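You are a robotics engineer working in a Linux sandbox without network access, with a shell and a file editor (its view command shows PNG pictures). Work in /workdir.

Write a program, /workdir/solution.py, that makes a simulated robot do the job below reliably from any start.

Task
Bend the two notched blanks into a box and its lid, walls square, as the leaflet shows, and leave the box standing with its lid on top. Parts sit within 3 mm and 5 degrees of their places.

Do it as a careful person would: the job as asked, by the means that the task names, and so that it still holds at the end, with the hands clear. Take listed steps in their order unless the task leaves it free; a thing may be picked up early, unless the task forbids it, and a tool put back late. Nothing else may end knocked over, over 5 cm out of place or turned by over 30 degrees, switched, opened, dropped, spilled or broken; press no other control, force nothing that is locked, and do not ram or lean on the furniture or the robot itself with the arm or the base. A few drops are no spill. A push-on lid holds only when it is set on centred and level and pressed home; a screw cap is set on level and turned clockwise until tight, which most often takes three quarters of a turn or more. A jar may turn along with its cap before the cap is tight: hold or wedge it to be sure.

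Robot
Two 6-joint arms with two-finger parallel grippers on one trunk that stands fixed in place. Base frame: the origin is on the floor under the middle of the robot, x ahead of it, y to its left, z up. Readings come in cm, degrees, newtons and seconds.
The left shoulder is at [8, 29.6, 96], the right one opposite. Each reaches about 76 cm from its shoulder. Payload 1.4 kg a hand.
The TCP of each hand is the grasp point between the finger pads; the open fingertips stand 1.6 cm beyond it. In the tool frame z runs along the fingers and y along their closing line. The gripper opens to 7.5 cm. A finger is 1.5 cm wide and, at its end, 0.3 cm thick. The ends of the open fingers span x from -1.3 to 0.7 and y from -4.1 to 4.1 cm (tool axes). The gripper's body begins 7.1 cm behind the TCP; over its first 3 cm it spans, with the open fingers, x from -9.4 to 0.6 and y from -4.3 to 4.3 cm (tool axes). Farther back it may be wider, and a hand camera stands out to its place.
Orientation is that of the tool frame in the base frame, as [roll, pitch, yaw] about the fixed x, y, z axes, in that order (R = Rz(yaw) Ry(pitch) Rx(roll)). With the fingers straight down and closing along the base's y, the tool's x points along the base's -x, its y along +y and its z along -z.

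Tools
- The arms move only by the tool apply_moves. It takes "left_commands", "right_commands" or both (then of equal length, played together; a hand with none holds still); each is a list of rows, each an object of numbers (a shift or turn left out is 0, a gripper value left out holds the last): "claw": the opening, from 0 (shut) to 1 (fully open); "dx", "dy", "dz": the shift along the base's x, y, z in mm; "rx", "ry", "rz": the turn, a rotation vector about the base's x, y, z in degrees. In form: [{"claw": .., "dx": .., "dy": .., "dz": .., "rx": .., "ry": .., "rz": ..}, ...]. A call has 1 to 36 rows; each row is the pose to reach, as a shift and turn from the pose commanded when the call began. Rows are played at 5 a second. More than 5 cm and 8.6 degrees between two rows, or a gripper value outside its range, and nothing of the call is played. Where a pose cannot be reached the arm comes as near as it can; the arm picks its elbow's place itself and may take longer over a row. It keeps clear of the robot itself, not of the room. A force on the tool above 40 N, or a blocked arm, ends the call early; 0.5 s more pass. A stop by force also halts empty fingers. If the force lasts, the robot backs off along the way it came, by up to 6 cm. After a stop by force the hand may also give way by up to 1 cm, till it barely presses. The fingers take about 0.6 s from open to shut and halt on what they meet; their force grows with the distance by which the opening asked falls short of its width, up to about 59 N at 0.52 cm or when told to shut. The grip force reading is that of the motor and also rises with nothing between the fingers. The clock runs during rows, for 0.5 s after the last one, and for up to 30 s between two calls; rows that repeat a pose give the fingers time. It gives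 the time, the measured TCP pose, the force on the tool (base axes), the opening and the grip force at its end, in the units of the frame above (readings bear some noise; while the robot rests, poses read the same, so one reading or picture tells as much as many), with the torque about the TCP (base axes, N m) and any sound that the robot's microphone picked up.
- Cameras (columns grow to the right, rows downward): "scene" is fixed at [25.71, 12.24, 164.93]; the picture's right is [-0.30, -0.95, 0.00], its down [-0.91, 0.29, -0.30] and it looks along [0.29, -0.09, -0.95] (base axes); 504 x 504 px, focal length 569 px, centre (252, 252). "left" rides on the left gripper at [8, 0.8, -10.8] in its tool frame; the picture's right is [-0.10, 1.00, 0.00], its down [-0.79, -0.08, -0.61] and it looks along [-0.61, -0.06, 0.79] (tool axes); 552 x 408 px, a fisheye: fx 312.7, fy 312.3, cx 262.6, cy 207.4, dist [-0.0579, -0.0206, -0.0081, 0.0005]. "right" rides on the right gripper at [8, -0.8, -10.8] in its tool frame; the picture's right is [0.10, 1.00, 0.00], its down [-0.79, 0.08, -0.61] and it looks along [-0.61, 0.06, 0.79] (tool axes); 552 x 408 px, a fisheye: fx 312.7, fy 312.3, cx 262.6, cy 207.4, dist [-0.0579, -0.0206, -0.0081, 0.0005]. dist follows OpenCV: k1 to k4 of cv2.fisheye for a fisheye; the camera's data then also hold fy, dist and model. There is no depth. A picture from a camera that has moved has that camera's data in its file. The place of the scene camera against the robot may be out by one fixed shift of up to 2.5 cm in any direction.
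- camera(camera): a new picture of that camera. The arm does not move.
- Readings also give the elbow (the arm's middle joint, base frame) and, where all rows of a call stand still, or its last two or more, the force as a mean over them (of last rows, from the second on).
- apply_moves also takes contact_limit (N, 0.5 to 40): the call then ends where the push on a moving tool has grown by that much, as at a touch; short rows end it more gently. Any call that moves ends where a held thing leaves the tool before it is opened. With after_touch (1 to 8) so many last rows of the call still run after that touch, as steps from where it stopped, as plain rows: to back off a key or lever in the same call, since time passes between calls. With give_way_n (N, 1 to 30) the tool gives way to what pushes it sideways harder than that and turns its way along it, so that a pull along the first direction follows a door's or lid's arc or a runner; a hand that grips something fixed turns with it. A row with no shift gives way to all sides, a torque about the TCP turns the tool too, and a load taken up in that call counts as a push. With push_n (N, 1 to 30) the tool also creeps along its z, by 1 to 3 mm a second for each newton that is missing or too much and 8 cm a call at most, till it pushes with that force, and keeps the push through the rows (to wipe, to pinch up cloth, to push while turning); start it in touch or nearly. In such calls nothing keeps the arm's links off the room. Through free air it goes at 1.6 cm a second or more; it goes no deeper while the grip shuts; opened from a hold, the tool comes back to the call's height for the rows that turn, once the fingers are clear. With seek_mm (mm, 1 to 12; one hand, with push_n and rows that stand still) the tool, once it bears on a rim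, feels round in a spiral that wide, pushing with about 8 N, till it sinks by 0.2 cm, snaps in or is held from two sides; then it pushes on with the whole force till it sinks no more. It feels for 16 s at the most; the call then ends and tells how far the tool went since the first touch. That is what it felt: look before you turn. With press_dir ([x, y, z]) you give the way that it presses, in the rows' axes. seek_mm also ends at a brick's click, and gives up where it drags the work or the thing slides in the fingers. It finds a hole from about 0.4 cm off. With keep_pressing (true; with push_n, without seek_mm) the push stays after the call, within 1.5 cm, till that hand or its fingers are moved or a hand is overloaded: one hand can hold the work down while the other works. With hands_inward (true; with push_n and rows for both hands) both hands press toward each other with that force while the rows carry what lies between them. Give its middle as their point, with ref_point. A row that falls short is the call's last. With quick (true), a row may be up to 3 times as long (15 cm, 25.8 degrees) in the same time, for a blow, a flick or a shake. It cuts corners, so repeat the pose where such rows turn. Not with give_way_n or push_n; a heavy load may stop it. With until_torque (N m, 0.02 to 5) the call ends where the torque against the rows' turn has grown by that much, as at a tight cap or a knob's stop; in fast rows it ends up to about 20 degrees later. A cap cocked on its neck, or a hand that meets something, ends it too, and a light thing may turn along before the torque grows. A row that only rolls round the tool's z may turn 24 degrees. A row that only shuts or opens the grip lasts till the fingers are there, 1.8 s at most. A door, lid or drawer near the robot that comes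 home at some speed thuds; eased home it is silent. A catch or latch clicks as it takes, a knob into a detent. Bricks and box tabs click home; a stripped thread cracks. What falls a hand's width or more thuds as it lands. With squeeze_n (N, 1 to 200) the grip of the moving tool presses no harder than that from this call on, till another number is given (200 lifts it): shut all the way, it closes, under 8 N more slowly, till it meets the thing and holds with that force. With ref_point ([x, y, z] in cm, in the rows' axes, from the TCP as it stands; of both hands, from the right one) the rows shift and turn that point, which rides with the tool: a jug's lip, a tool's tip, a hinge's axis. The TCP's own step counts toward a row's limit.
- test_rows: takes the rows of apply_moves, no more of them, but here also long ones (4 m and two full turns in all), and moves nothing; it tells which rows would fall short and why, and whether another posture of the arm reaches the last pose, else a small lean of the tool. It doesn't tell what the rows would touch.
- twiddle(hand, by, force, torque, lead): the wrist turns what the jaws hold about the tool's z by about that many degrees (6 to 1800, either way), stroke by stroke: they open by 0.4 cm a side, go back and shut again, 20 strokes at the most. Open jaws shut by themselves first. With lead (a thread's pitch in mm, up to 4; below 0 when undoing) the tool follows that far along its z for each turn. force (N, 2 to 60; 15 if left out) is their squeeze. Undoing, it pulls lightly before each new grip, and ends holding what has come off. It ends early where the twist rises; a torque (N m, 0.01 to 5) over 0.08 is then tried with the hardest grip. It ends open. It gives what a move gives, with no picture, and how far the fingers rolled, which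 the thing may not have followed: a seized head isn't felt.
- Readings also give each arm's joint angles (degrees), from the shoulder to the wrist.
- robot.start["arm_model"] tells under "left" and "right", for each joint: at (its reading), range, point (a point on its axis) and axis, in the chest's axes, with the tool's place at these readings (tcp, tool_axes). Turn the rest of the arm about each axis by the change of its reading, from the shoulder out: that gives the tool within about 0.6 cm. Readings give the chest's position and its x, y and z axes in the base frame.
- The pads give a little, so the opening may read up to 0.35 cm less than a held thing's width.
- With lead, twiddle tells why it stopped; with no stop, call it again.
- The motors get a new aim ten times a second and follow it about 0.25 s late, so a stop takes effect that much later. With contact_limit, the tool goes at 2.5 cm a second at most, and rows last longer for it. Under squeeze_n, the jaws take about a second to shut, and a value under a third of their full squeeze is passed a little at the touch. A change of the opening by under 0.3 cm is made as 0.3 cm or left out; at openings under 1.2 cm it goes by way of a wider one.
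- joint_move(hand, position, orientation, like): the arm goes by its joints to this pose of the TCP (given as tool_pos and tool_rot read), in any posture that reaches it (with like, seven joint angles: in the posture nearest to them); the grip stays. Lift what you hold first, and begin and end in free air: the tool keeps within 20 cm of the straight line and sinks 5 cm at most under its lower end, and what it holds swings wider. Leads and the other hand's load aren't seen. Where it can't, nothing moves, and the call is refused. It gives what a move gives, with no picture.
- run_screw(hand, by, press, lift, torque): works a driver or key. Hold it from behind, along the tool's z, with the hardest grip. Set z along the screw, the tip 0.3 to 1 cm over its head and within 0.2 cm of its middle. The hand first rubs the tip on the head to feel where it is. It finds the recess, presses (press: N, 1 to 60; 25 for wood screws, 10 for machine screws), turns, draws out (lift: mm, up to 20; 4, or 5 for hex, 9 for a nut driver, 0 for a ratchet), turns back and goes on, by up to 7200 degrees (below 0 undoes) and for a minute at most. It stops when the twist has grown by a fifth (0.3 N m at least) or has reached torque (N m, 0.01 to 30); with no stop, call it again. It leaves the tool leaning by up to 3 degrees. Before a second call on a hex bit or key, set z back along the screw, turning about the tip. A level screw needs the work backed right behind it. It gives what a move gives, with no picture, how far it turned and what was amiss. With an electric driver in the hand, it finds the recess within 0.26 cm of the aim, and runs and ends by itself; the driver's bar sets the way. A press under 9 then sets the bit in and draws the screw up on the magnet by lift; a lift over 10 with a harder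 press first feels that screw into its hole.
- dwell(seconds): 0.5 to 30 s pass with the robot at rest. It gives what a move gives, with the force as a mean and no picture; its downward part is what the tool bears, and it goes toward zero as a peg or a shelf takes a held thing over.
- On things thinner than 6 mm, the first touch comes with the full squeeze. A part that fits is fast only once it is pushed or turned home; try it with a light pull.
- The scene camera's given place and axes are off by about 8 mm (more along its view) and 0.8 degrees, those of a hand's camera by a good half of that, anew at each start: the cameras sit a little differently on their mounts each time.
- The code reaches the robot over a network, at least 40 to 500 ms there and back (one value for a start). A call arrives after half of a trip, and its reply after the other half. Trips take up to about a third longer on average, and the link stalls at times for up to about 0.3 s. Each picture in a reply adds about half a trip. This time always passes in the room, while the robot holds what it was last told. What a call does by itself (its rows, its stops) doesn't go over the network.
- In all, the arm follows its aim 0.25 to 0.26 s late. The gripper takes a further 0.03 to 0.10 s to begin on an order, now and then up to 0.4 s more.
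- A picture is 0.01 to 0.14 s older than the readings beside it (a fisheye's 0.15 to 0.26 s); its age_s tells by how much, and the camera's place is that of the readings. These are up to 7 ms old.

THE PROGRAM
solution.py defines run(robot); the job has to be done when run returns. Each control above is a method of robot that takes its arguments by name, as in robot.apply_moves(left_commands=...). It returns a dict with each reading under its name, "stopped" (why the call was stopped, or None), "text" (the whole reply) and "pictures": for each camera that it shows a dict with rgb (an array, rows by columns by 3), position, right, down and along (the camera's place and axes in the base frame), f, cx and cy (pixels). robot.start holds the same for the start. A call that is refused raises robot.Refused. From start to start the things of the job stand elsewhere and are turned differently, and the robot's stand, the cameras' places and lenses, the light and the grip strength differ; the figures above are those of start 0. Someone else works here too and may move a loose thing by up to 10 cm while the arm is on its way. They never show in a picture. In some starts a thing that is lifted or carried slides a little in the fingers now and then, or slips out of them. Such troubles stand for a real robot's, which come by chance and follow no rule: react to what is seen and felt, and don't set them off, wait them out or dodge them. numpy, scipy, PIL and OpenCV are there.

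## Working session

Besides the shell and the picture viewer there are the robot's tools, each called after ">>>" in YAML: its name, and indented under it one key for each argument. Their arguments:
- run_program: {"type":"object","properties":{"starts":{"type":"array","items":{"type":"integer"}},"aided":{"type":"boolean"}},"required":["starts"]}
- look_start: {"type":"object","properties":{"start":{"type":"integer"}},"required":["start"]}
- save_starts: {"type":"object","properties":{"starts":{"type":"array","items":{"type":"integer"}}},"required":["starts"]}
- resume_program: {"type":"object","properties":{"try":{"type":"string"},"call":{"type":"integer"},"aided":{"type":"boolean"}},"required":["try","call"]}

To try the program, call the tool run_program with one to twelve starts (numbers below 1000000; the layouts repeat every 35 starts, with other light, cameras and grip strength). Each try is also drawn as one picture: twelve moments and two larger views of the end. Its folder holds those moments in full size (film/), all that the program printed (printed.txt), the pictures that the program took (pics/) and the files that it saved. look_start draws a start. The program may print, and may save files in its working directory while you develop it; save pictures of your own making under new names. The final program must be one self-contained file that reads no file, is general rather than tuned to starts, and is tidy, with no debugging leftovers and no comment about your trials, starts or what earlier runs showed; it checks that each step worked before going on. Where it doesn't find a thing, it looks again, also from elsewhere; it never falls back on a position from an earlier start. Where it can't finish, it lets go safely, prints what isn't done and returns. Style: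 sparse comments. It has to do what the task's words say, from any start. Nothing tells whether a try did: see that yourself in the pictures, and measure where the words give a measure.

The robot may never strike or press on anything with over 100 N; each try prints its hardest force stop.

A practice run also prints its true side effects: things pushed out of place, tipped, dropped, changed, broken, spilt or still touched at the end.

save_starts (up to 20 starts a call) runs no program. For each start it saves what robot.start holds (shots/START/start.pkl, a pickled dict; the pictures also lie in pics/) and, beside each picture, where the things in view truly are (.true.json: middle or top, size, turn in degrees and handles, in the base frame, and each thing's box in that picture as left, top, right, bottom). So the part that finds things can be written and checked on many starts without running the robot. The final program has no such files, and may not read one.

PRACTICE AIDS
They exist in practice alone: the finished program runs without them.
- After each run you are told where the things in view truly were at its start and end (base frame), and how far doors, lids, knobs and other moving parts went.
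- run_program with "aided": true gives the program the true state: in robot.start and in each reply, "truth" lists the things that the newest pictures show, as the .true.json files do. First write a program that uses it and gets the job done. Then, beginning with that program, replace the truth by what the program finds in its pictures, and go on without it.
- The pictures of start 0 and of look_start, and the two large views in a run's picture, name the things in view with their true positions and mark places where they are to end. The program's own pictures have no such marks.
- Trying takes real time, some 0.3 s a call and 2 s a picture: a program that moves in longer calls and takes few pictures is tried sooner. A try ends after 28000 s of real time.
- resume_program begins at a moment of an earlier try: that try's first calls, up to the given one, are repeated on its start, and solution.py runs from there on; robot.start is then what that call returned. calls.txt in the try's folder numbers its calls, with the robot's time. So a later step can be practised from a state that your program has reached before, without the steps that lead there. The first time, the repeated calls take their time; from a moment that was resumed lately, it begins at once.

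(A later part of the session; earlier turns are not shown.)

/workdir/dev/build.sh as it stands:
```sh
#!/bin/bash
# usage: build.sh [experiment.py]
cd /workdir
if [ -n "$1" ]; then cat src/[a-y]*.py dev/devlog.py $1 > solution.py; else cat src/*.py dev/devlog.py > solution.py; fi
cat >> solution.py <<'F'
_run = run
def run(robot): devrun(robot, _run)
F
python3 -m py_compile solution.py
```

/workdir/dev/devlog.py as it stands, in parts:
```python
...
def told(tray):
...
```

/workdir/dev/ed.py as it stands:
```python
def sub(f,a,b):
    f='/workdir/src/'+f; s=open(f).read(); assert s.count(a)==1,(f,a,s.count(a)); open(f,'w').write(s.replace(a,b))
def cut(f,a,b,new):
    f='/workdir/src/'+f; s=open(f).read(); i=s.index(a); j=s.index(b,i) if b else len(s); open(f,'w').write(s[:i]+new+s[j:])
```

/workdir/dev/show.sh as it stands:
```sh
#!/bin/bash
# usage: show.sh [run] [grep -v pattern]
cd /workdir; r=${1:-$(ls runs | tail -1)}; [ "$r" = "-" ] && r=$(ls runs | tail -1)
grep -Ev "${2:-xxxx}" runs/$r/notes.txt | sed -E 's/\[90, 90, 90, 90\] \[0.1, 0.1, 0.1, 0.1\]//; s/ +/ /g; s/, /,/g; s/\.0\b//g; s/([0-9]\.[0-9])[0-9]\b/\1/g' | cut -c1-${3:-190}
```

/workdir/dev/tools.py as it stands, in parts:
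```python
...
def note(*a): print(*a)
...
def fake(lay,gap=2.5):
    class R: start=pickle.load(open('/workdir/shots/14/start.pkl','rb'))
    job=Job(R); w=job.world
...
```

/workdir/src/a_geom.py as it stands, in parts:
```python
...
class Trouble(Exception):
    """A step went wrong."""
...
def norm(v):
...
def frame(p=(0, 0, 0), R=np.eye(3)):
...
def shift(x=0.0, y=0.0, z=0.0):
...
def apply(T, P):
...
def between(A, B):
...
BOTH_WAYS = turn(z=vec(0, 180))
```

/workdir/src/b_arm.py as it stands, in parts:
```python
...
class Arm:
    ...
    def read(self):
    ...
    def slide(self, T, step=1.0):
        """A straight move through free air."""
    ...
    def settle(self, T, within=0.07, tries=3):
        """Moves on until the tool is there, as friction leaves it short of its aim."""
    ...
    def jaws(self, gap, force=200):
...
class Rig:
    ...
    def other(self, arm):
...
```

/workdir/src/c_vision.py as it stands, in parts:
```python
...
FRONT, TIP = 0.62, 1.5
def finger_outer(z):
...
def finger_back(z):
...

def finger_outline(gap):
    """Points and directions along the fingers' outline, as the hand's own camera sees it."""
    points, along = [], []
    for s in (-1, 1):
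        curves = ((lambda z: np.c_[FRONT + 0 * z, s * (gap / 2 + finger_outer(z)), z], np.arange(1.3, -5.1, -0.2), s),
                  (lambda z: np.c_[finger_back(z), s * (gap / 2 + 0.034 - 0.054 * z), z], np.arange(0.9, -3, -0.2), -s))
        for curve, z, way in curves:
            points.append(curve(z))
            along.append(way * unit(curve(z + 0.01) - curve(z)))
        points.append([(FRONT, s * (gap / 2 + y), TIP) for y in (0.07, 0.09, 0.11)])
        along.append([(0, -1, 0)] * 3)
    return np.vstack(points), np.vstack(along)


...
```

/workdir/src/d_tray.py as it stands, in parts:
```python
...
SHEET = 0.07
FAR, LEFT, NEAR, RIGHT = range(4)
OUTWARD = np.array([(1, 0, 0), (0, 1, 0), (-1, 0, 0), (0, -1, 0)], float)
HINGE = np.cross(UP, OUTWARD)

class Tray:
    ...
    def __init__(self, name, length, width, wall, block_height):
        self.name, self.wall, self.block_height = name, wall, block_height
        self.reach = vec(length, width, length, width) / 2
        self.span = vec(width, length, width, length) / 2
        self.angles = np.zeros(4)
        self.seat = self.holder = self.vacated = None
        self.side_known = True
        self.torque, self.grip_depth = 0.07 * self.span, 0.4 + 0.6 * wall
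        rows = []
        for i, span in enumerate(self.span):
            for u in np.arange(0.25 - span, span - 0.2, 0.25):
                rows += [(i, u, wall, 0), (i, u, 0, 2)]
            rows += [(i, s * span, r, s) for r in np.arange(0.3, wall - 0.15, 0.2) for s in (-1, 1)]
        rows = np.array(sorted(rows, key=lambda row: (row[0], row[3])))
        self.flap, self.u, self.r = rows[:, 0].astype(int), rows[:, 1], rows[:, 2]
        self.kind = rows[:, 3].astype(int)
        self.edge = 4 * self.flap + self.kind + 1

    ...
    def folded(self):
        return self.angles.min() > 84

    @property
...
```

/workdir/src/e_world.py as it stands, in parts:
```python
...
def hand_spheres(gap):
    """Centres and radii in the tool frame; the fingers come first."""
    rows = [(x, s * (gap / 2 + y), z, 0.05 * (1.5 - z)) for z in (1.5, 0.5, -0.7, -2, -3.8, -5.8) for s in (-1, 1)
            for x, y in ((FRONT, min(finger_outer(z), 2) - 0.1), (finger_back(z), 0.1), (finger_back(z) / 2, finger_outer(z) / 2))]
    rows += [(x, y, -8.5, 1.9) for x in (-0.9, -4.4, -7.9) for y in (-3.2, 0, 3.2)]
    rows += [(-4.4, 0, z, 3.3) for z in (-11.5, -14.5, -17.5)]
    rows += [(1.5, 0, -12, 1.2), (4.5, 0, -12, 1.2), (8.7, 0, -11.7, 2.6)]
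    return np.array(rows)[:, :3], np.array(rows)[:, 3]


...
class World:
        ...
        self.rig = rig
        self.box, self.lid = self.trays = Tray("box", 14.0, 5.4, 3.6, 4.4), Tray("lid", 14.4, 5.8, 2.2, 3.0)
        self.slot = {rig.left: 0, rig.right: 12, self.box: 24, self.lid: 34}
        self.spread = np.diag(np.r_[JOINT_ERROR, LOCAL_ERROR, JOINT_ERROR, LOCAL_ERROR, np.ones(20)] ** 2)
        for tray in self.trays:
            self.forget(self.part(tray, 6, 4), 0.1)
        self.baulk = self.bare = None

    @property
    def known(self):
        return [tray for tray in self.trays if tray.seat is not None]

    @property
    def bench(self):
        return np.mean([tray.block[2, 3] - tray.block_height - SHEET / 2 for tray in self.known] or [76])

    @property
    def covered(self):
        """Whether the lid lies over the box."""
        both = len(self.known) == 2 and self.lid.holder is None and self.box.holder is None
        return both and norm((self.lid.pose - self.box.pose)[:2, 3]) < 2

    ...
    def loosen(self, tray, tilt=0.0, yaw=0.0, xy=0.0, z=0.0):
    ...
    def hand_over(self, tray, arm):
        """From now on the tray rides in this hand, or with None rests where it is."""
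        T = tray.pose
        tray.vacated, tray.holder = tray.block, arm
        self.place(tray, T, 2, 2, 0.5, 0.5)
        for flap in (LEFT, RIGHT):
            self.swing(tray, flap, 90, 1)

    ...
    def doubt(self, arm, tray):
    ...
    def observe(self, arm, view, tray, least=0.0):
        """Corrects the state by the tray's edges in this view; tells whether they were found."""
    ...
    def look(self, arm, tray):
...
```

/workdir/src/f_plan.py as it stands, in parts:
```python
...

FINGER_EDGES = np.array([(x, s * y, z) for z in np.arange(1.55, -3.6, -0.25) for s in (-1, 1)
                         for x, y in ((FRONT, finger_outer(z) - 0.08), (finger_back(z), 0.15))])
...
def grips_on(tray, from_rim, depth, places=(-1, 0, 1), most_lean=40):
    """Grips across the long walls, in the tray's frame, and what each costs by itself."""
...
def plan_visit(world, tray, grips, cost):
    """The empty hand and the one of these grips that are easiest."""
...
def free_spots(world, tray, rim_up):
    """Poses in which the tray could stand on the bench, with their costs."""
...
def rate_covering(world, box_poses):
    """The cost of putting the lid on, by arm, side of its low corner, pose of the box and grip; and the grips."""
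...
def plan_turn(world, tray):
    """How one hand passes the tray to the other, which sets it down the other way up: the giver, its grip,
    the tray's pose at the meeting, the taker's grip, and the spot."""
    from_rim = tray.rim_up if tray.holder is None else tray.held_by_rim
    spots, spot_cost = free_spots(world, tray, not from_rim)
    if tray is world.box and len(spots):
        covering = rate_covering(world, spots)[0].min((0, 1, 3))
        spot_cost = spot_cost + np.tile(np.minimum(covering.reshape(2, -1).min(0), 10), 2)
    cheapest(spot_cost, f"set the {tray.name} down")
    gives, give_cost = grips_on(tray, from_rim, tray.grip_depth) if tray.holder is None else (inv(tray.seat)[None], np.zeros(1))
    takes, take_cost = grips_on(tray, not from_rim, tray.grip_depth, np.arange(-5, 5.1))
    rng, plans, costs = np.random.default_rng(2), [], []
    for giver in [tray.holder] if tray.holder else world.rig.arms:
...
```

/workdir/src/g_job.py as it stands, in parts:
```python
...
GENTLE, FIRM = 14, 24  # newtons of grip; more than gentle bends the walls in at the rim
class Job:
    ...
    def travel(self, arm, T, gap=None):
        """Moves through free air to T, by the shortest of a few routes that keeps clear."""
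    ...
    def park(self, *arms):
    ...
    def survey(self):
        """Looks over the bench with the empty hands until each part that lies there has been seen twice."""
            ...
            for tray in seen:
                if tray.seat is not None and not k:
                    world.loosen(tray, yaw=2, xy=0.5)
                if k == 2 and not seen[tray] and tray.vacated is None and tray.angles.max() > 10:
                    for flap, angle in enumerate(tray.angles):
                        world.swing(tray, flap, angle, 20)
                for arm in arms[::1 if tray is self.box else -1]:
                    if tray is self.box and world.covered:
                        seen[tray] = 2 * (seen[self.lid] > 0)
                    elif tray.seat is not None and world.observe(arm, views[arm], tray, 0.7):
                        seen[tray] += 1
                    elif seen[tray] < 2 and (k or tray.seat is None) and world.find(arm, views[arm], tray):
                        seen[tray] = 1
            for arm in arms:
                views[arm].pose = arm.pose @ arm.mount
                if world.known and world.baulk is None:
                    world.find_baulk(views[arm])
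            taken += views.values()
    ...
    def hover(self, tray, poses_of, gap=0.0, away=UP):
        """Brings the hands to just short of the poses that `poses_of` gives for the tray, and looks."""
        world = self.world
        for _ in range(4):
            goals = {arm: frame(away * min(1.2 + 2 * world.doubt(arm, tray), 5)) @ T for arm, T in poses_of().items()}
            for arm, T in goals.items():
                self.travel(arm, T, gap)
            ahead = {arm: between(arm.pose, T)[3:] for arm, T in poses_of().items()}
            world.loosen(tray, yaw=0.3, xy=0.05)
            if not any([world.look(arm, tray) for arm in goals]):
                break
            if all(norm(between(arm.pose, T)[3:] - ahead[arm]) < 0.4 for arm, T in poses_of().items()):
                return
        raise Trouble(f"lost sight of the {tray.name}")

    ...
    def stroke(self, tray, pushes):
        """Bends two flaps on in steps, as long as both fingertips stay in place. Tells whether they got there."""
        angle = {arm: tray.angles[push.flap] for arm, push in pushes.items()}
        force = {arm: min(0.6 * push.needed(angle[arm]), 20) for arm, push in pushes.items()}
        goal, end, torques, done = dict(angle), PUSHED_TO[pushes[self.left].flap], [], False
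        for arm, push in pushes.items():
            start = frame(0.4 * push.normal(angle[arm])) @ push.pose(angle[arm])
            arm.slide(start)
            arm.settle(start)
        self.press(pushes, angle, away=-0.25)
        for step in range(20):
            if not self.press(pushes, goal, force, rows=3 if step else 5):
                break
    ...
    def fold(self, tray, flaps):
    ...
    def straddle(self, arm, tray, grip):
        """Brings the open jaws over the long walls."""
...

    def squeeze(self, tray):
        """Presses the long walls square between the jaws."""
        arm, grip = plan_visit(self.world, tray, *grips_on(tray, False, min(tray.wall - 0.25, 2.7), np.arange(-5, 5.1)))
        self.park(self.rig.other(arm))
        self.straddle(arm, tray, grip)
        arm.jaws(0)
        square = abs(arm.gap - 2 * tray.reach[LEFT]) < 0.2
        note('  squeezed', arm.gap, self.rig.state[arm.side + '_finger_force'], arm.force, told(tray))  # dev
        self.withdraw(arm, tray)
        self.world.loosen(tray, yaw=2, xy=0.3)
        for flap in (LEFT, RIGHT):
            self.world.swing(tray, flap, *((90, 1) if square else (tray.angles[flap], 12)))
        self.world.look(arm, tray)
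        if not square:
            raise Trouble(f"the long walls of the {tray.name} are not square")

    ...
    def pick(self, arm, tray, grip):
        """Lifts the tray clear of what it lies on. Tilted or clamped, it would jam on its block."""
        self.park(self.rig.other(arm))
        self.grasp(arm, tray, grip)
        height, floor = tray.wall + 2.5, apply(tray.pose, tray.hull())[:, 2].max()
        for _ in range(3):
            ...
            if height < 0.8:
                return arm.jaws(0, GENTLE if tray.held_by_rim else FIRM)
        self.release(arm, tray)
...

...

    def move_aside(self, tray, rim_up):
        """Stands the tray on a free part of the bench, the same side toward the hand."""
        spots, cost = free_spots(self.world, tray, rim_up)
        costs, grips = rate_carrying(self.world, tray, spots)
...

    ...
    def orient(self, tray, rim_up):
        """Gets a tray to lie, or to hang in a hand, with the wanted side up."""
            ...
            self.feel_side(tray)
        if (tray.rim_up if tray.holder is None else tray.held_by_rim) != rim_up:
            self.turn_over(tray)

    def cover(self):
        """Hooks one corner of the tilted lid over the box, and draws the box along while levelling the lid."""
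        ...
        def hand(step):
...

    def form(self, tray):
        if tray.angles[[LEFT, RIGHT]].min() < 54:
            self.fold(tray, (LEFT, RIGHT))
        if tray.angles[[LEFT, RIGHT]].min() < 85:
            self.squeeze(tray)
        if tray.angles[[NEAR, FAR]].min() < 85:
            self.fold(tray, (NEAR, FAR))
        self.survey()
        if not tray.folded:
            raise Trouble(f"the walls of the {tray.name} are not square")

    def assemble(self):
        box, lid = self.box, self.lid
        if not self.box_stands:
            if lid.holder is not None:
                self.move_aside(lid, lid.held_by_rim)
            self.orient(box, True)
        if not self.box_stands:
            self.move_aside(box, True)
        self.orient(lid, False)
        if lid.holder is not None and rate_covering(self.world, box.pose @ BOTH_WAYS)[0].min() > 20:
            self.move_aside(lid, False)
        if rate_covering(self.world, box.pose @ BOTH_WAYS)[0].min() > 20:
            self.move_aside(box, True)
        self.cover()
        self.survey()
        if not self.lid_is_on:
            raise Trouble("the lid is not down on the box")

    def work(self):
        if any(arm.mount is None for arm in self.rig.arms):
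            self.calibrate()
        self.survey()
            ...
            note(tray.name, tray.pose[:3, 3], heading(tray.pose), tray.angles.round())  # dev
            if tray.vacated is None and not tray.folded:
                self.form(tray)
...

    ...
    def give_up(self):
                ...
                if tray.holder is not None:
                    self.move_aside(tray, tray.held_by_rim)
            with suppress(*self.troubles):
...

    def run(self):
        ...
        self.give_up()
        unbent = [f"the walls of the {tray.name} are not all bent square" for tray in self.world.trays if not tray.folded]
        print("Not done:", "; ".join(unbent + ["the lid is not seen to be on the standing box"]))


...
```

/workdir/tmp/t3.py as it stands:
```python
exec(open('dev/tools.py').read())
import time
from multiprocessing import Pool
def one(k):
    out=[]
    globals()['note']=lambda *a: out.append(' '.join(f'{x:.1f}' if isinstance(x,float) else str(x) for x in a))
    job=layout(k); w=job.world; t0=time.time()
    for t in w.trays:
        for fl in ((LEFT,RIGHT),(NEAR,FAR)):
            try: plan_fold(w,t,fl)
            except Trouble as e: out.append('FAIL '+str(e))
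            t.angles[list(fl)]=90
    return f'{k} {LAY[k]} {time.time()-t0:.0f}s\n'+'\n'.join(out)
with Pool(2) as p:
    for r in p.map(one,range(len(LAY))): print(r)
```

```bash
cd /workdir; cp -r src tmp/src_v1; cat > tmp/p1.py <<'E'
exec(open('/workdir/dev/ed.py').read())
# finger model
sub('c_vision.py','''def finger_outline(gap):''','''def finger_corners(z):
    """Where a finger touches things: x and thickness at its front and at its back."""
    return (0.69, min(finger_outer(z), 2) - 0.14), (min(0.67 * z - 2.2, finger_back(z)), 0.55 - 0.16 * z)


def finger_outline(gap):''')
sub('e_world.py','''            for x, y in ((FRONT, min(finger_outer(z), 2) - 0.1), (finger_back(z), 0.1), (finger_back(z) / 2, finger_outer(z) / 2))]''',
'''            for x, y in np.linspace(*finger_corners(z), 3)]''')
cut('f_plan.py','FINGER_EDGES = ','PUSHED_TO','''FINGER_EDGES = np.array([(x, s * y, z) for z in np.arange(1.56, -3.6, -0.25) for s in (-1, 1) for x, y in finger_corners(z)])
''')
# thresholds
sub('d_tray.py','''        return self.angles.min() > 84
''','''        return self.angles.min() > 80
''')
sub('d_tray.py','''        self.side_known = True
''','''        self.side_known, self.formed = True, False
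''')
cut('d_tray.py','''    @property
    def rim_up(self):''','''    @property
    def on_side''','''    @property
    def rim_up(self):
        """In a hand: whether its rim would be up with the fingers pointing down."""
        return self.seat[2, 2] < 0 if self.holder is None else self.seat[2, 2] > 0

''')
cut('d_tray.py','''    @property
    def held_by_rim''','''    @property
    def block(self)''','')
sub('f_plan.py','''    from_rim = tray.rim_up if tray.holder is None else tray.held_by_rim
''','''    from_rim = tray.rim_up
''')
sub('g_job.py','GENTLE if tray.held_by_rim else FIRM','GENTLE if tray.rim_up else FIRM')
sub('g_job.py','''    def move_aside(self, tray, rim_up):
        """Stands the tray on a free part of the bench, the same side toward the hand."""
        spots, cost = free_spots(self.world, tray, rim_up)''','''    def move_aside(self, tray):
        """Stands the tray on a free part of the bench, the same side up."""
        spots, cost = free_spots(self.world, tray, tray.rim_up)''')
sub('g_job.py','''        if (tray.rim_up if tray.holder is None else tray.held_by_rim) != rim_up:''','''        if tray.rim_up != rim_up:''')
sub('g_job.py','''self.move_aside(tray, tray.held_by_rim)''','''self.move_aside(tray)''')
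cut('g_job.py','    def form(self, tray):','        self.cover()\n','''    def form(self, tray):
        for _ in range(2):
            if tray.angles[LONG].min() < 54:
                self.fold(tray, LONG)
            if tray.angles[LONG].min() < 85.5:
                self.squeeze(tray)
            if tray.angles[ENDS].min() < 87:
                self.fold(tray, ENDS)
            self.survey()
            note('formed', tray.name, tray.angles.round(1), told(tray))  # dev
            if tray.angles[LONG].min() > 85.5 and tray.angles[ENDS].min() > 87:
                break
        tray.formed = tray.angles.min() > 84
        if not tray.formed:
            raise Trouble(f"the walls of the {tray.name} are not square")

    def assemble(self):
        world, box, lid = self.world, self.box, self.lid

        def awkward():
            return not self.box_stands or rate_covering(world, box.pose @ BOTH_WAYS)[0].min() > 20

        if (lid.holder is not None or world.covered) and awkward():
            self.move_aside(lid)
            self.survey()
        self.orient(box, True)
        if not self.box_stands:
            self.move_aside(box)
        self.orient(lid, False)
        if not world.covered and lid.holder is None and awkward():
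            self.move_aside(box)
''')
sub('g_job.py','if tray.vacated is None and not tray.folded:','if not tray.formed:')
sub('g_job.py','for tray in self.world.trays if not tray.folded]','for tray in self.world.trays if not tray.formed]')
sub('d_tray.py','FAR, LEFT, NEAR, RIGHT = range(4)\n','FAR, LEFT, NEAR, RIGHT = range(4)\nLONG, ENDS = [LEFT, RIGHT], [NEAR, FAR]\n')
sub('e_world.py','for flap in (LEFT, RIGHT):','for flap in LONG:')
# squeeze
cut('g_job.py','    def squeeze(self, tray):','        square = abs','''    def squeeze(self, tray):
        """Presses the long walls square between the jaws: as deep as the slanted walls let them in, then deeper."""
        arm, grip = plan_visit(self.world, tray, *grips_on(tray, False, min(tray.wall - 0.25, 2.7), np.arange(-5, 5.1)))
        free = (3.75 - tray.reach[LEFT]) * np.tan(np.radians(min(*tray.angles[LONG], 80))) + 0.1
        short = max(-apply(grip, FINGER_EDGES)[:, 2].min() - free, 0)
        self.park(self.rig.other(arm))
        self.straddle(arm, tray, shift(z=short) @ grip)
        arm.jaws(0)
        note('  first', float(short), arm.gap, arm.force, told(tray))  # dev
        if short:
            arm.jaws(7.5)
            arm.slide(tray.pose @ grip, 0.6)
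            arm.settle(tray.pose @ grip, 0.12, 1)
            arm.jaws(0)
''')
sub('g_job.py','for flap in (LEFT, RIGHT):','for flap in LONG:')
# hover
cut('g_job.py','''        world = self.world
        for _ in range(4):
            goals''','        raise Trouble(f"lost sight of the {tray.name}")','''        world, missed = self.world, 0
        for _ in range(5):
            goals = {arm: frame(away * min(1.2 + 2 * world.doubt(arm, tray), 5)) @ T for arm, T in poses_of().items()}
            for arm, T in goals.items():
                self.travel(arm, T, gap)
            ahead = {arm: between(arm.pose, T)[3:] for arm, T in poses_of().items()}
            world.loosen(tray, yaw=0.3, xy=0.05)
            if not any([world.look(arm, tray) for arm in goals]):
                missed += 1
                world.loosen(tray, yaw=3, xy=0.6)
                if missed == 2:
                    break
            elif all(norm(between(arm.pose, T)[3:] - ahead[arm]) < 0.4 for arm, T in poses_of().items()):
                return
''')
sub('g_job.py','''                        seen[tray] = 2 * (seen[self.lid] > 0)
''','''                        world.observe(arm, views[arm], tray, 0.75)
                        seen[tray] = 2 * (seen[self.lid] > 0)
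''')
E
python3 tmp/p1.py; grep -n held_by src/*; sed -i 's/for fl in ((LEFT,RIGHT),(NEAR,FAR))/for fl in (LONG,ENDS)/' tmp/t3.py; python3 tmp/t3.py > tmp/t3b.txt; cut -c1-34 tmp/t3b.txt | paste - - - - - | sed 's/plan //g; s/  */ /g'
```

```text
multiprocessing.pool.RemoteTraceback: 
"""
Traceback (most recent call last):
  File "/workdir/tmp/t3.py", line 7, in one
    job=layout(k); w=job.world; t0=time.time()
  File "<string>", line 36, in layout
  File "<string>", line 29, in fake
  File "/workdir/src/g_job.py", line 15, in __init__
    self.troubles, self.pushes = (Trouble, robot.Refused), 0
                                           ^^^^^^^^^^^^^
AttributeError: type object 'R' has no attribute 'Refused'
"""

The above exception was the direct cause of the following exception:

Traceback (most recent call last):
  File "/workdir/tmp/t3.py", line 15, in <module>
    for r in p.map(one,range(len(LAY))): print(r)
             ~~~~~^^^^^^^^^^^^^^^^^^^^^
AttributeError: type object 'R' has no attribute 'Refused'
```

```bash
cd /workdir; sed -i "s#class R: start=pickle.load#class R: Refused=KeyError; start=pickle.load#" dev/tools.py; python3 tmp/t3.py > tmp/t3b.txt; cut -c1-34 tmp/t3b.txt | sed -E 's/\] [0-9] .*/]/' | paste - - - - - | sed 's/plan //g; s/  */ /g'; python3 tmp/t4.py | cut -c1-150
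```

```text
0 ((47.7, 13.7, 18), (46.8, -4.9, 	box [2.1 3.7 4.4]	box [5.8 2.2 8.6]	lid [5.5 4.7 3.3]	lid [2.8 7.9 4.4]
1 ((45.3, 11.1, 1), (51.1, -10, 30	box [2.6 3. 4.7]	box [5.6 2.2 5.5]	lid [5.6 5.7 2.8]	lid [8.6 3.1 8.1]
2 ((36.3, 7.1, 14), (37.3, -13, -1	box [2.9 2.8 5. ]	box [5.9 2.3 3.8]	lid [5.8 4.7 3.1]	lid [2.8 7.3 7.1]
3 ((44.8, 20.7, -18), (45.1, -0.2,	box [3. 3.2 7.5]	box [2.7 4.5 6.5]	lid [5.7 4.5 4.9]	lid [ 2.9 3.2 10. ]
4 ((49.8, 15.5, 7), (48.3, 2.9, 2)	box [2.8 3.7 5.9]	box [5.3 2.4 4.4]	lid [5.6 5.2 3. ]	lid [2.7 8. 2.7]
5 ((48, 10.5, -5), (52.3, -5.2, 10	box [2.9 3. 3.1]	box [5.1 2.2 3.1]	lid [5.5 5.3 5.3]	lid [2.8 8. 4.3]
6 ((41.8, 8, -15), (47.5, -4.6, -1	box [2.7 3.5 3.2]	box [2.3 6.7 7.3]	lid [5.5 5. 2.6]	lid [3. 9.5 4.9]
7 ((51.9, 5.7, -17), (47.5, -13.7,	box [3. 3. 3.3]	box [2.3 4.7 4.6]	lid [5.5 5.2 4.9]	lid [2.8 4.8 3.6]
8 ((47.1, 12, -14), (47.8, -7.7, -	box [2.8 3.1 5.4]	box [2.3 4.6 5.4]	lid [5.5 4.8 3.6]	lid [2.9 5. 3.7]
9 ((48, 22, 26), (51.9, -1.2, 12))	box [2.9 3.7 4.1]	box [3.4 2.3 9.9]	lid [5.3 5.5 3. ]	lid [8.3 3. 3.2]
10 ((53.5, 1.7, 23), (45.7, -14.2,	box [3. 3.2 5.7]	box [3.8 2.3 4.3]	lid [5.7 4.8 3.5]	lid [2.7 4.6 5.8]
11 ((41.5, -0.4, -16), (42.9, -14.	box [2.9 3. 3.4]	box [2.3 2.7 4.7]	lid [5.8 5.7 3.4]	lid [4.2 3.1 3.5]
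12 ((43.8, 10.4, 11), (45, -3, -10	box [2.5 3.3 3. ]	box [6.3 2.9 3. ]	lid [5.5 4.8 3.1]	lid [3.1 8.3 5.7]
13 ((43.6, 16.8, 3), (44.7, 3.5, -	box [2.1 3.9 3.2]	box [4. 2.1 5.4]	lid [5.5 5.1 2.9]	lid [ 3. 3. 12.9]
14 ((47.8, 14.6, -32), (45.9, -8.8	box [3.2 3. 6.3]	box [2.3 3.1 6.9]	lid [5.1 5.7 4.4]	lid [3.1 3. 4.2]
15 ((41.4, 18.3, -36), (40.8, 2.2,	box [3.1 3. 5.2]	box [ 2.3 2.5 13.2]	lid [5.6 5.1 2.7]	lid [3. 6.8 2.9]
16 ((44.5, 0.6, 18), (44.5, -16, 2	box [2.6 3. 3.2]	box [3.2 2.3 4.9]	lid [5.8 4.9 3.4]	lid [4.3 3.1 4.9]
17 ((36.4, 9.2, -21), (32.1, -11.8	box [3.1 3. 3.6]	box [2.5 5.4 4.4]	lid [5.6 5.2 4.6]	lid [2.8 3.2 6.5]
18 ((41.4, 14.6, -21), (47.5, -0.8	box [2.5 3.2 3.6]	box [2.6 3.1 3. ]	lid [5.6 4.8 3. ]	lid [ 3. 10.2 8.5]
19 ((43.5, 17, -20), (42.6, -4.5, 	box [3.1 3. 4.2]	box [5.6 2.9 2.9]	lid [4.8 5.7 2.6]	lid [ 7.8 3.1 11.8]
20 ((51, 24, -35), (53, 0, 30)) 16	box [3.4 4. 4.7]	box [2.2 6.8 9.6]	lid [5.4 5.6 5.8]	lid [6.8 3. 6.2]
21 ((52, 23, 35), (52, -17, 35)) 1	box [2.5 4.5 3.1]	box [ 3.3 2.6 14.2]	lid [5.6 6. 3.7]	lid [ 7. 2.9 12.5]
0 3s 1.3 | 7.3 | right give x0 l40 take x-5 l-0 meet [36. -6. 85.] ax [-0.1  0.2 -1. ] spot [44. 26.] -165
1 3s 1.3 | 5.9 | left give x1 l16 take x-5 l-0 meet [34. 22. 89.] ax [ 0.1  0.  -1. ] spot [36. -4.] -90
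2 3s 0.8 | 6.1 | right give x1 l16 take x-5 l8 meet [ 31. -19.  96.] ax [-0.1 -0.2 -1. ] spot [32. 18.] -165
3 3s 1.4 | 7.6 | left give x1 l24 take x-4 l16 meet [36. 12. 88.] ax [ 0.2  0.1 -1. ] spot [42. 12.] -15
4 2s 1.0 | 12.0 | left give x0 l8 take x-4 l32 meet [ 43.  23. 100.] ax [ 0.9  0.4 -0.2] spot [38. 22.] 90
5 2s 2.2 | 8.6 | right give x-1 l40 take x4 l-0 meet [41. -7. 93.] ax [ 0.6  0.3 -0.7] spot [50. 22.] -180
6 2s 1.0 | 5.5 | right give x-1 l32 take x4 l16 meet [36. 21. 87.] ax [ 0.5  0.5 -0.7] spot [40. 20.] -15
7 2s 2.4 | 7.7 | left give x1 l24 take x-5 l16 meet [48. 21. 97.] ax [ 1.   0.2 -0. ] spot [46. -4.] 0
8 2s 1.7 | 7.8 | right give x-1 l40 take x3 l8 meet [42.  5. 88.] ax [ 0.4  0.3 -0.9] spot [46. 24.] -15
9 2s 0.9 | 6.6 | left give x-1 l32 take x5 l-0 meet [45.  8. 92.] ax [ 0.7 -0.1 -0.7] spot [38.  6.] -105
10 2s 2.6 | 9.0 | right give x1 l40 take x-4 l-0 meet [42. -2. 88.] ax [ 0.   0.2 -1. ] spot [42. 12.] 90
11 2s 1.8 | 6.0 | left give x1 l32 take x-4 l16 meet [46. 10. 86.] ax [ 0. -0. -1.] spot [40. 12.] -15
12 3s 0.6 | 5.2 | right give x0 l32 take x-5 l-0 meet [ 42. -10.  86.] ax [ 0.2  0.1 -1. ] spot [38. 22.] -165
13 2s 0.9 | 9.6 | right give x-1 l40 take x4 l-8 meet [51.  8. 88.] ax [ 0.6  0.6 -0.5] spot [44. 30.] -180
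14 3s 1.5 | 7.4 | left give x1 l8 take x-5 l24 meet [48. 22. 93.] ax [ 0.9  0.4 -0.2] spot [38.  4.] 90
15 2s 1.4 | 10.1 | left give x-1 l40 take x4 l-8 meet [42. 10. 91.] ax [ 0.6 -0.4 -0.7] spot [30. 16.] -90
16 2s 1.5 | 6.3 | right give x1 l24 take x-5 l-0 meet [50. -6. 91.] ax [ 0.3  0.1 -0.9] spot [42. 12.] -150
17 3s 0.8 | 6.0 | right give x-1 l8 take x3 l24 meet [32.  1. 94.] ax [ 0.2  0.  -1. ] spot [36. 22.] 0
18 3s 0.9 | 7.9 | left give x-1 l40 take x5 l8 meet [32. 25. 91.] ax [ 0.7 -0.2 -0.7] spot [32.  2.] -90
19 3s 0.8 | 6.8 | left give x-1 l24 take x5 l-8 meet [33. 26. 98.] ax [ 0.4 -0.  -0.9] spot [36.  4.] -150
20 3s 1.4 | 6.1 | left give x1 l8 take x-4 l16 meet [47. 16. 97.] ax [1.  0.3 0. ] spot [46.  8.] 30
21 3s 0.2 | 4.0 | left give x0 l16 take x-4 l16 meet [38. 20. 87.] ax [ 0.2  0.1 -1. ] spot [44. -2.] 105
```

```bash
cd /workdir; grep -c finger_corners src/*.py; grep -n "def form" -A18 src/g_job.py | head -24; dev/build.sh && wc -l solution.py; ls runs | tail -4
```

```text
src/a_geom.py:0
src/b_arm.py:0
src/c_vision.py:1
src/d_tray.py:0
src/e_world.py:1
src/f_plan.py:1
src/g_job.py:0
454:    def form(self, tray):
455-        for _ in range(2):
456-            if tray.angles[LONG].min() < 54:
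457-                self.fold(tray, LONG)
458-            if tray.angles[LONG].min() < 85.5:
459-                self.squeeze(tray)
460-            if tray.angles[ENDS].min() < 87:
461-                self.fold(tray, ENDS)
462-            self.survey()
463-            note('formed', tray.name, tray.angles.round(1), told(tray))  # dev
464-            if tray.angles[LONG].min() > 85.5 and tray.angles[ENDS].min() > 87:
465-                break
466-        tray.formed = tray.angles.min() > 84
467-        if not tray.formed:
468-            raise Trouble(f"the walls of the {tray.name} are not square")
469-
470-    def assemble(self):
471-        world, box, lid = self.world, self.box, self.lid
472-
1765 solution.py
026_start14
027_start1
027_start18
027_start8
```

>>> run_program:
  starts: [1,8,6]
  aided: true

```text
start 1: the program ran to its end; ended at 2261 s after 1367 calls; force stops 33, the hardest at 61 N; side effects: tin lid on the floor; picture: runs/028_start1/film.png
truly, at the start (base frame, cm): 
truly, at the end (base frame, cm): wide box blank middle [34.8, -1.8, 76.0], turned -92.0 degrees; narrow lid blank middle [-7.4, -71.7, 0.0], turned -48.0 degrees; square steel offcut middle [41.6, -54.7, 76.2], turned 174.0 degrees; square steel offcut middle [41.3, -57.2, 76.1], turned 104.0 degrees; square steel offcut middle [44.7, -56.1, 76.2], turned 148.0 degrees; square steel offcut middle [47.9, -54.0, 76.3], turned 160.0 degrees; square steel offcut middle [41.5, -60.4, 76.3], turned 118.0 degrees; square steel offcut middle [46.5, -58.5, 76.0], turned 111.0 degrees; first end box flap middle [34.6, -8.9, 77.8], turned to 87.6 degrees (shut 0.0, open 90.0); box forming block middle [45.6, 9.6, 78.2], turned 1.0 degrees; square steel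 offcut middle [49.7, -55.8, 76.2], turned 137.0 degrees; small tapping hammer middle [48.6, -27.7, 76.9], turned -170.0 degrees; second end box flap middle [35.1, 5.2, 77.8], turned to 91.6 degrees (shut 0.0, open 90.0); square steel offcut middle [40.5, -64.7, 76.1], turned 143.0 degrees; square steel offcut middle [47.7, -61.7, 76.3], turned 178.0 degrees; square steel offcut middle [44.8, -64.1, 76.3], turned 154.0 degrees
truly, parts that move: first long lid flap turns from 0 (shut) to 90 (open) degrees: 0 at the start, 0 to 89.7 on the way, 89.7 at the end; second long lid flap turns from 0 (shut) to 90 (open) degrees: 0 at the start, 0 to 92.2 on the way, 92.1 at the end; second end lid flap turns from 0 (shut) to 90 (open) degrees: 0 at the start, 0 to 92.8 on the way, 92.7 at the end; first end lid flap turns from 0 (shut) to 90 (open) degrees: 0 at the start, 0 to 89.8 on the way, 89.7 at the end; first long box flap turns from 0 (shut) to 90 (open) degrees: 90.8 at the start, 90.8 to 91.1 on the way, 91 at the end; first end box flap turns from 0 (shut) to 90 (open) degrees: 87.7 at the start, 87.6 to 87.7 on the way, 87.6 at the end; second end box flap turns from 0 (shut) to 90 (open) degrees: 91.6 at the start, 91.6 to 91.6 on the way, 91.6 at the end; second long box flap turns from 0 (shut) to 90 (open) degrees: 89.6 at the start, 89.6 to 91.1 on the way, 91 at the end
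Looking again: the walls of the box did not bend.
Looking again: the walls of the box did not bend.
Looking again: the walls of the box did not bend.
Looking again: the walls of the box did not bend.
Looking again: the right arm was stopped on its way.
Looking again: the walls of the lid did not bend.
Looking again: the lid does not go on.
Looking again: no clear way to set the lid down.
Looking again: no clear way to set the lid down.
Looking again: no clear way to set the lid down.
Not done: the lid is not seen to be on the standing box

start 8: the program ran to its end; ended at 883 s after 447 calls; force stops 0; side effects: none; picture: runs/028_start8/film.png
truly, at the start (base frame, cm): 
truly, at the end (base frame, cm): wide box blank middle [48.4, 12.0, 80.5], turned -14.0 degrees; narrow lid blank middle [49.4, -8.0, 79.8], turned -14.0 degrees; second end box flap middle [41.6, 13.7, 78.7], turned to 91.0 degrees (shut 0.0, open 90.0); square steel offcut middle [46.6, -54.7, 76.2], turned 174.0 degrees; second long box flap middle [49.0, 14.6, 78.7], turned to 91.3 degrees (shut 0.0, open 90.0); square steel offcut middle [46.3, -57.2, 76.1], turned 104.0 degrees; box forming block middle [48.4, 12.0, 78.2], turned -14.0 degrees; square steel offcut middle [49.8, -56.1, 76.2], turned 148.0 degrees; square steel offcut middle [52.9, -54.0, 76.3], turned 160.0 degrees; square steel offcut middle [46.5, -60.4, 76.3], turned 118.0 degrees; first long box flap middle [47.7, 9.4, 78.6], turned to 90.0 degrees (shut 0.0, open 90.0); first long lid flap middle [48.7, -10.7, 79.5], turned to 103.5 degrees (shut 0.0, open 90.0); second end lid flap middle [41.3, -6.0, 79.8], turned to 0.0 degrees (shut 0.0, open 90.0); square steel offcut middle [51.5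, -58.5, 76.0], turned 111.0 degrees; square steel offcut middle [54.7, -55.8, 76.2], turned 137.0 degrees; square steel offcut middle [45.5, -64.6, 76.1], turned 143.0 degrees
truly, parts that move: second long lid flap turns from 0 (shut) to 90 (open) degrees: 0 at the start, 0 to 73.4 on the way, 73.4 at the end; first long lid flap turns from 0 (shut) to 90 (open) degrees: 0 at the start, 0 to 103.7 on the way, 103.5 at the end; first end lid flap turns from 0 (shut) to 90 (open) degrees: 0 at the start, 0 to 0 on the way, 0 at the end; second end lid flap turns from 0 (shut) to 90 (open) degrees: 0 at the start, 0 to 0 on the way, 0 at the end; first long box flap turns from 0 (shut) to 90 (open) degrees: 90 at the start, 90 to 90 on the way, 90 at the end; first end box flap turns from 0 (shut) to 90 (open) degrees: 90.5 at the start, 90.5 to 90.5 on the way, 90.5 at the end; second long box flap turns from 0 (shut) to 90 (open) degrees: 91.3 at the start, 91.3 to 91.3 on the way, 91.3 at the end; second end box flap turns from 0 (shut) to 90 (open) degrees: 91 at the start, 91 to 91 on the way, 91 at the end
Looking again: lost sight of the lid.
Looking again: lost sight of the lid.
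Looking again: not found: lid.
Looking again: lost sight of the lid.
Looking again: no clear way to bend the walls of the lid.
Looking again: not found: lid.
Looking again: not found: lid.
Looking again: lost sight of the lid.
Looking again: not found: lid.
Looking again: not found: lid.
Not done: the walls of the lid are not all bent square; the lid is not seen to be on the standing box

start 6: the program ran to its end; ended at 897 s after 541 calls; force stops 0; side effects: none; picture: runs/028_start6/film.png
truly, at the start (base frame, cm): 
truly, at the end (base frame, cm): wide box blank middle [29.9, -0.9, 78.7], turned -10.0 degrees; narrow lid blank middle [48.2, -4.7, 79.0], turned -12.0 degrees; square steel offcut middle [36.6, -54.7, 76.2], turned 174.0 degrees; square steel offcut middle [42.9, -54.0, 76.3], turned 160.0 degrees; square steel offcut middle [36.3, -57.2, 76.1], turned 104.0 degrees; square steel offcut middle [39.7, -56.1, 76.2], turned 148.0 degrees; small tapping hammer middle [43.6, -27.7, 76.9], turned -170.0 degrees; square steel offcut middle [44.7, -55.8, 76.2], turned 137.0 degrees; square steel offcut middle [36.5, -60.4, 76.3], turned 118.0 degrees; square steel offcut middle [41.5, -58.5, 76.0], turned 111.0 degrees; lid middle [64.0, -41.7, 91.2], turned 96.0 degrees; square steel offcut middle [42.7, -61.7, 76.3], turned 178.0 degrees; box forming block middle [42.4, 8.0, 78.2], turned -15.0 degrees; square steel offcut middle [35.5, -64.7, 76.1], turned 143.0 degrees; square steel offcut middle [39.8, -64.1, 76.3], turned 154.0 degrees; square steel offcut middle [44.6, -62.1, 76.1], turned 129.0 degrees
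truly, parts that move: second long box flap turns from 0 (shut) to 90 (open) degrees: 0 at the start, 0 to 90.8 on the way, 90.7 at the end; first long box flap turns from 0 (shut) to 90 (open) degrees: 0 at the start, 0 to 91.1 on the way, 91.1 at the end; second end lid flap turns from 0 (shut) to 90 (open) degrees: 0 at the start, 0 to 92.6 on the way, 92.4 at the end; second end box flap turns from 0 (shut) to 90 (open) degrees: 0 at the start, 0 to 90.4 on the way, 90.3 at the end; second long lid flap turns from 0 (shut) to 90 (open) degrees: 0 at the start, 0 to 90.2 on the way, 90.1 at the end; first end box flap turns from 0 (shut) to 90 (open) degrees: 0 at the start, 0 to 91.4 on the way, 88.2 at the end; first long lid flap turns from 0 (shut) to 90 (open) degrees: 0 at the start, 0 to 89.5 on the way, 89.5 at the end; first end lid flap turns from 0 (shut) to 90 (open) degrees: 0 at the start, 0 to 82.5 on the way, 82.5 at the end
Looking again: the box does not come free.
Looking again: the box lies on its side.
Looking again: the box lies on its side.
Looking again: the box lies on its side.
Looking again: the box lies on its side.
Looking again: the box lies on its side.
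Looking again: the box lies on its side.
Looking again: the box lies on its side.
Looking again: the box lies on its side.
Looking again: the box lies on its side.
Not done: the lid is not seen to be on the standing box
```

```bash
cd /workdir; dev/show.sh 028_start1 "  see|cheapest|mount|baulk" 170 | head -90
```

```text
[14] box [45.5 9.7 80.1 ] 0.7 [-0. 0. -0. -0.]
[14] plan box [2.7 3. 3.2] 1 [-2.2,-4.7,-21.8,0.9,3.4,0] N 14/18 h 0.9/0.9 3 [13.2,-1.5,-18,0.3,3,0] N 13/18 h 0.9/1
[33] l at -2.8 r 3.5 hold 0.3 [ 0. -0.1] F [2. 3. 9.] | [-0. 2. 0. -2.]
[33] r at -2.5 r 3.0 hold 0.7 [ 0.1 -0. ] F [-0. -2. 9.] | 
[36] l at 9.6 r 3.4 hold 0.9 [-0. -0.1] F [-0. -2. 12.] | [-0. 14. 0. 9.]
[36] r at 8.5 r 3.0 hold 0.7 [ 0.1 -0. ] F [ 0. -1. 13.] | 
[39] l at 19.8 r 3.4 hold 0.2 [-0. -0.1] F [ 0. -2. 13.] | [-0. 25. 0. 20.]
[39] r at 18.8 r 2.8 hold 0.7 [ 0.1 -0. ] F [ 0. -3. 15.] | 
[42] bent False [-0.0 19.8 0. 18.8] [0.1 0.4 0.1 0.4] [array([0.0,0.0,0. ]),array([0.,0.,0.])]
[55] l at 22.2 r 3.5 hold 0.8 [ 0.1 -0.1] F [2. 2. 7.] | [-0. 25. -0. 20.]
[55] r at 19.0 r 2.8 hold 0.7 [0.1 0. ] F [ 3. 3. 10.] | 
[58] l at 27.4 r 3.6 hold 0.8 [ 0.1 -0. ] F [ 1. -1. 14.] | [-0. 30. -0. 22.]
[58] r at 25.8 r 2.9 hold 0.7 [0.2 0. ] F [ 1. -3. 14.] | 
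[61] l at 38.6 r 3.5 hold 0.8 [ 0.1 -0.1] F [ 0. 0. 13.] | [-0. 40. -0. 42.]
[61] r at 41.4 r 2.8 hold 0.7 [0.1 0. ] F [-1. -3. 15.] | 
[64] l at 61.7 r 2.5 hold 1.0 [-0.1 -0.1] F [-2. -1. 13.] | [-0. 37. -0. 45.]
[64] r at 43.8 r 2.8 hold 0.7 [0.1 0. ] F [ 2. 0. 16.] | 
[67] l at 56.9 r 3.3 hold 1.0 [-0.1 -0.1] F [-0. -0. 13.] | [-0. 48. -0. 60.]
[67] r at 59.1 r 2.8 hold 0.7 [0.1 0. ] F [ 1. -0. 16.] | 
[70] bent True [-0.0 56.9 -0.0 59.1 ] [0.1 0.4 0.1 0.4] [array([0.0,0.0,0. ]),array([0.,0.,0.])]
[80] first 1.0 5.4 [-0.9 0.6 3.0] 
[84] squeezed 5.3 57.2 [ 0.3 -0.0 1.3] 
[87] plan box [5. 2. 3.5] 0 [-16.3,-8,92.7,0.2,3,0] N 7/10 h 1/0.8 2 [2.6,-8.9,93.3,0.5,2.8,0] N 7/7 h 1.1/1.1
[89] travel right 4.1 0 1.7
[106] l at 0.9 r 2.7 hold 0.9 [-0. -0.1] F [-1. 0. 4.] | [-2. 90. -1. 92.]
[106] r at -2.9 r 3.1 hold 0.7 [ 0.3 -0. ] F [ 2. -4. 3.] | 
[109] l at 8.9 r 2.6 hold 1.0 [-0.1 -0.1] F [-3. 2. 6.] | [ 6. 90. 16. 92.]
[109] r at 10.2 r 2.8 hold 0.7 [ 0.3 -0.1] F [-2. 3. 5.] | 
[112] l at 18.4 r 2.7 hold 1.0 [-0.1 -0.1] F [-2. 1. 6.] | [16. 90. 28. 92.]
[112] r at 23.1 r 2.8 hold 0.7 [ 0.3 -0.1] F [-1. 3. 5.] | 
[115] l at 32.4 r 2.6 hold 1.0 [-0.3 -0.1] F [-2. -0. 6.] | [33. 90. 37. 92.]
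[115] r at 34.9 r 2.8 hold 0.8 [0.2 0. ] F [-1. 2. 5.] | 
[118] l at 53.5 r 2.5 hold 1.2 [-0.5 -0.2] F [-4. -0. 4.] | [54. 90. 45. 92.]
[118] r at 44.1 r 2.8 hold 0.8 [0.2 0. ] F [-0. 3. 5.] | 
[121] l at 62.9 r 2.6 hold 1.2 [-0.5 -0.2] F [-2. 0. 6.] | [63. 90. 56. 92.]
[121] r at 54.9 r 2.8 hold 0.8 [0.2 0. ] F [-0. 2. 6.] | 
[124] l at 71.2 r 2.8 hold 1.1 [-0.4 -0.2] F [-2. -1. 6.] | [71. 90. 68. 92.]
[124] r at 66.9 r 2.7 hold 0.9 [0.1 0.1] F [ 0. -0. 6.] | 
[127] l at 77.1 r 1.3 hold 1.1 [-0.3 -0.3] F [-3. 1. 3.] | [78. 90. 81. 92.]
[127] r at 79.8 r 2.5 hold 1.2 [-0.1 0.2] F [-1. 1. 7.] | 
[128] home [16,10] [8,4] 
[129] home [16,10] [7,2] 
[130] home [16,10] [-1,-2] 
[132] l at 75.9 r 2.7 hold 1.3 [-0.6 -0.5] F [ 1. -0. 17.] | [78. 90. 85. 92.]
[132] r at 90.8 r 2.5 hold 1.2 [-0.1 0.2] F [-1. 1. 13.] | 
[135] bent False [75.9 89.8 90. 91.8] [0.1 0.4 0.1 0.4] [array([0.,0.,0.]),array([0.,0.,0.])]
[155] l at 78.4 r 1.7 hold 0.9 [-0.2 -0. ] F [ 0. -1. 4.] | [79. 90. 85. 92.]
[155] r at 88.5 r 2.5 hold 1.2 [-0.1 0.1] F [1. 2. 0.] | 
[156] home [14,10] [8,8] 
[157] home [14,10] [0,3] 
[158] home [14,10] [5,1] 
[159] home [14,10] [-3,0] 
[161] l at 78.2 r 1.6 hold 0.9 [-0.3 -0.1] F [ 1. 0. 17.] | [79. 90. 85. 92.]
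[161] r at 89.9 r 2.5 hold 1.2 [-0.1 0.1] F [-0. -1. 11.] | 
[164] bent False [78.2 89.6 89.9 91.7] [0.1 0.4 0.1 0.4] [array([0.,0.,0.]),array([0.,0.,0.])]
[179] l at 77.9 r 1.7 hold 0.9 [-0.2 -0.1] F [ 1. -1. 7.] | [79. 90. 85. 92.]
[179] r at 88.6 r 2.5 hold 1.2 [-0.1 0.2] F [1. 2. 1.] | 
[180] home [14,10] [7,8] 
[181] home [14,10] [4,4] 
[182] home [14,10] [-1,1] 
[183] home [14,10] [-4,-2] 
[185] l at 77.3 r 1.6 hold 0.9 [-0.2 -0.1] F [ 2. -0. 17.] | [78. 89. 85. 92.]
[185] r at 89.7 r 2.5 hold 1.2 [-0.1 0.1] F [-0. -1. 12.] | 
[188] bent False [77.3 89.4 89.7 91.7] [0.1 0.4 0.1 0.4] [array([0.,0.,0.]),array([0.,0.,0.])]
[204] l at 77.4 r 1.6 hold 1.0 [-0.3 -0.1] F [ 0. -0. 1.] | [79. 89. 85. 92.]
[204] r at 88.8 r 2.5 hold 1.2 [-0.2 0.2] F [0. 0. 1.] | 
[205] home [15,10] [5,7] 
[206] home [15,10] [6,4] 
[207] home [15,10] [0,0] 
[209] l at 76.7 r 1.5 hold 1.0 [-0.4 -0.2] F [ 1. 0. 14.] | [79. 89. 85. 92.]
[209] r at 89.8 r 2.5 hold 1.2 [-0.1 0.2] F [ 0. -2. 10.] | 
[212] bent False [76.7 89.1 89.8 91.7] [0.1 0.4 0.1 0.4] [array([0.,0.,0.]),array([0.,0.,0.])]
[226] l at 77.4 r 1.8 hold 0.9 [-0.1 -0.1] F [-1. -0. 4.] | [79. 89. 85. 92.]
[226] r at 88.9 r 2.5 hold 1.3 [-0.1 -0. ] F [ 1. 3. -0.] | 
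[227] home [13,10] [7,6] 
[228] home [13,10] [3,3] 
[229] home [13,10] [-1,0] 
[231] l at 77.0 r 1.7 hold 0.9 [-0.2 -0.1] F [ 2. -1. 14.] | [79. 89. 85. 92.]
[231] r at 90.1 r 2.5 hold 1.2 [-0.1 0.2] F [-0. 1. 10.] | 
[234] bent False [77.0 89.0 90. 91.7] [0.1 0.4 0.1 0.4] [array([0.,0.,0.]),array([0.,0.,0.])]
[248] l at 80.1 r 1.9 hold 0.9 [ 0. -0.2] F [ 0. -0. 2.] | [87. 89. 85. 92.]
[248] r at 88.9 r 2.5 hold 1.2 [-0.1 0.1] F [ 1. -0. 1.] | 
[249] home [13,10] [9,7] 
[250] home [13,10] [2,4] 
[251] home [13,10] [-2,0] 
[253] l at 78.5 r 1.8 hold 1.0 [-0.2 -0.2] F [ 1. -1. 15.] | [79. 89. 84. 92.]
[253] r at 90.6 r 2.4 hold 1.3 [-0.2 0.2] F [-1. -1. 10.] | 
[256] bent False [78.5 88.9 90. 91.7] [0.1 0.4 0.1 0.4] [array([0.,0.,0.]),array([0.,0.,0.])]
[256] TROUBLE the walls of the box did not bend | 
[268] box [45.1 10.8 80.5] 1.4 [84. 90. 89. 92.]
```

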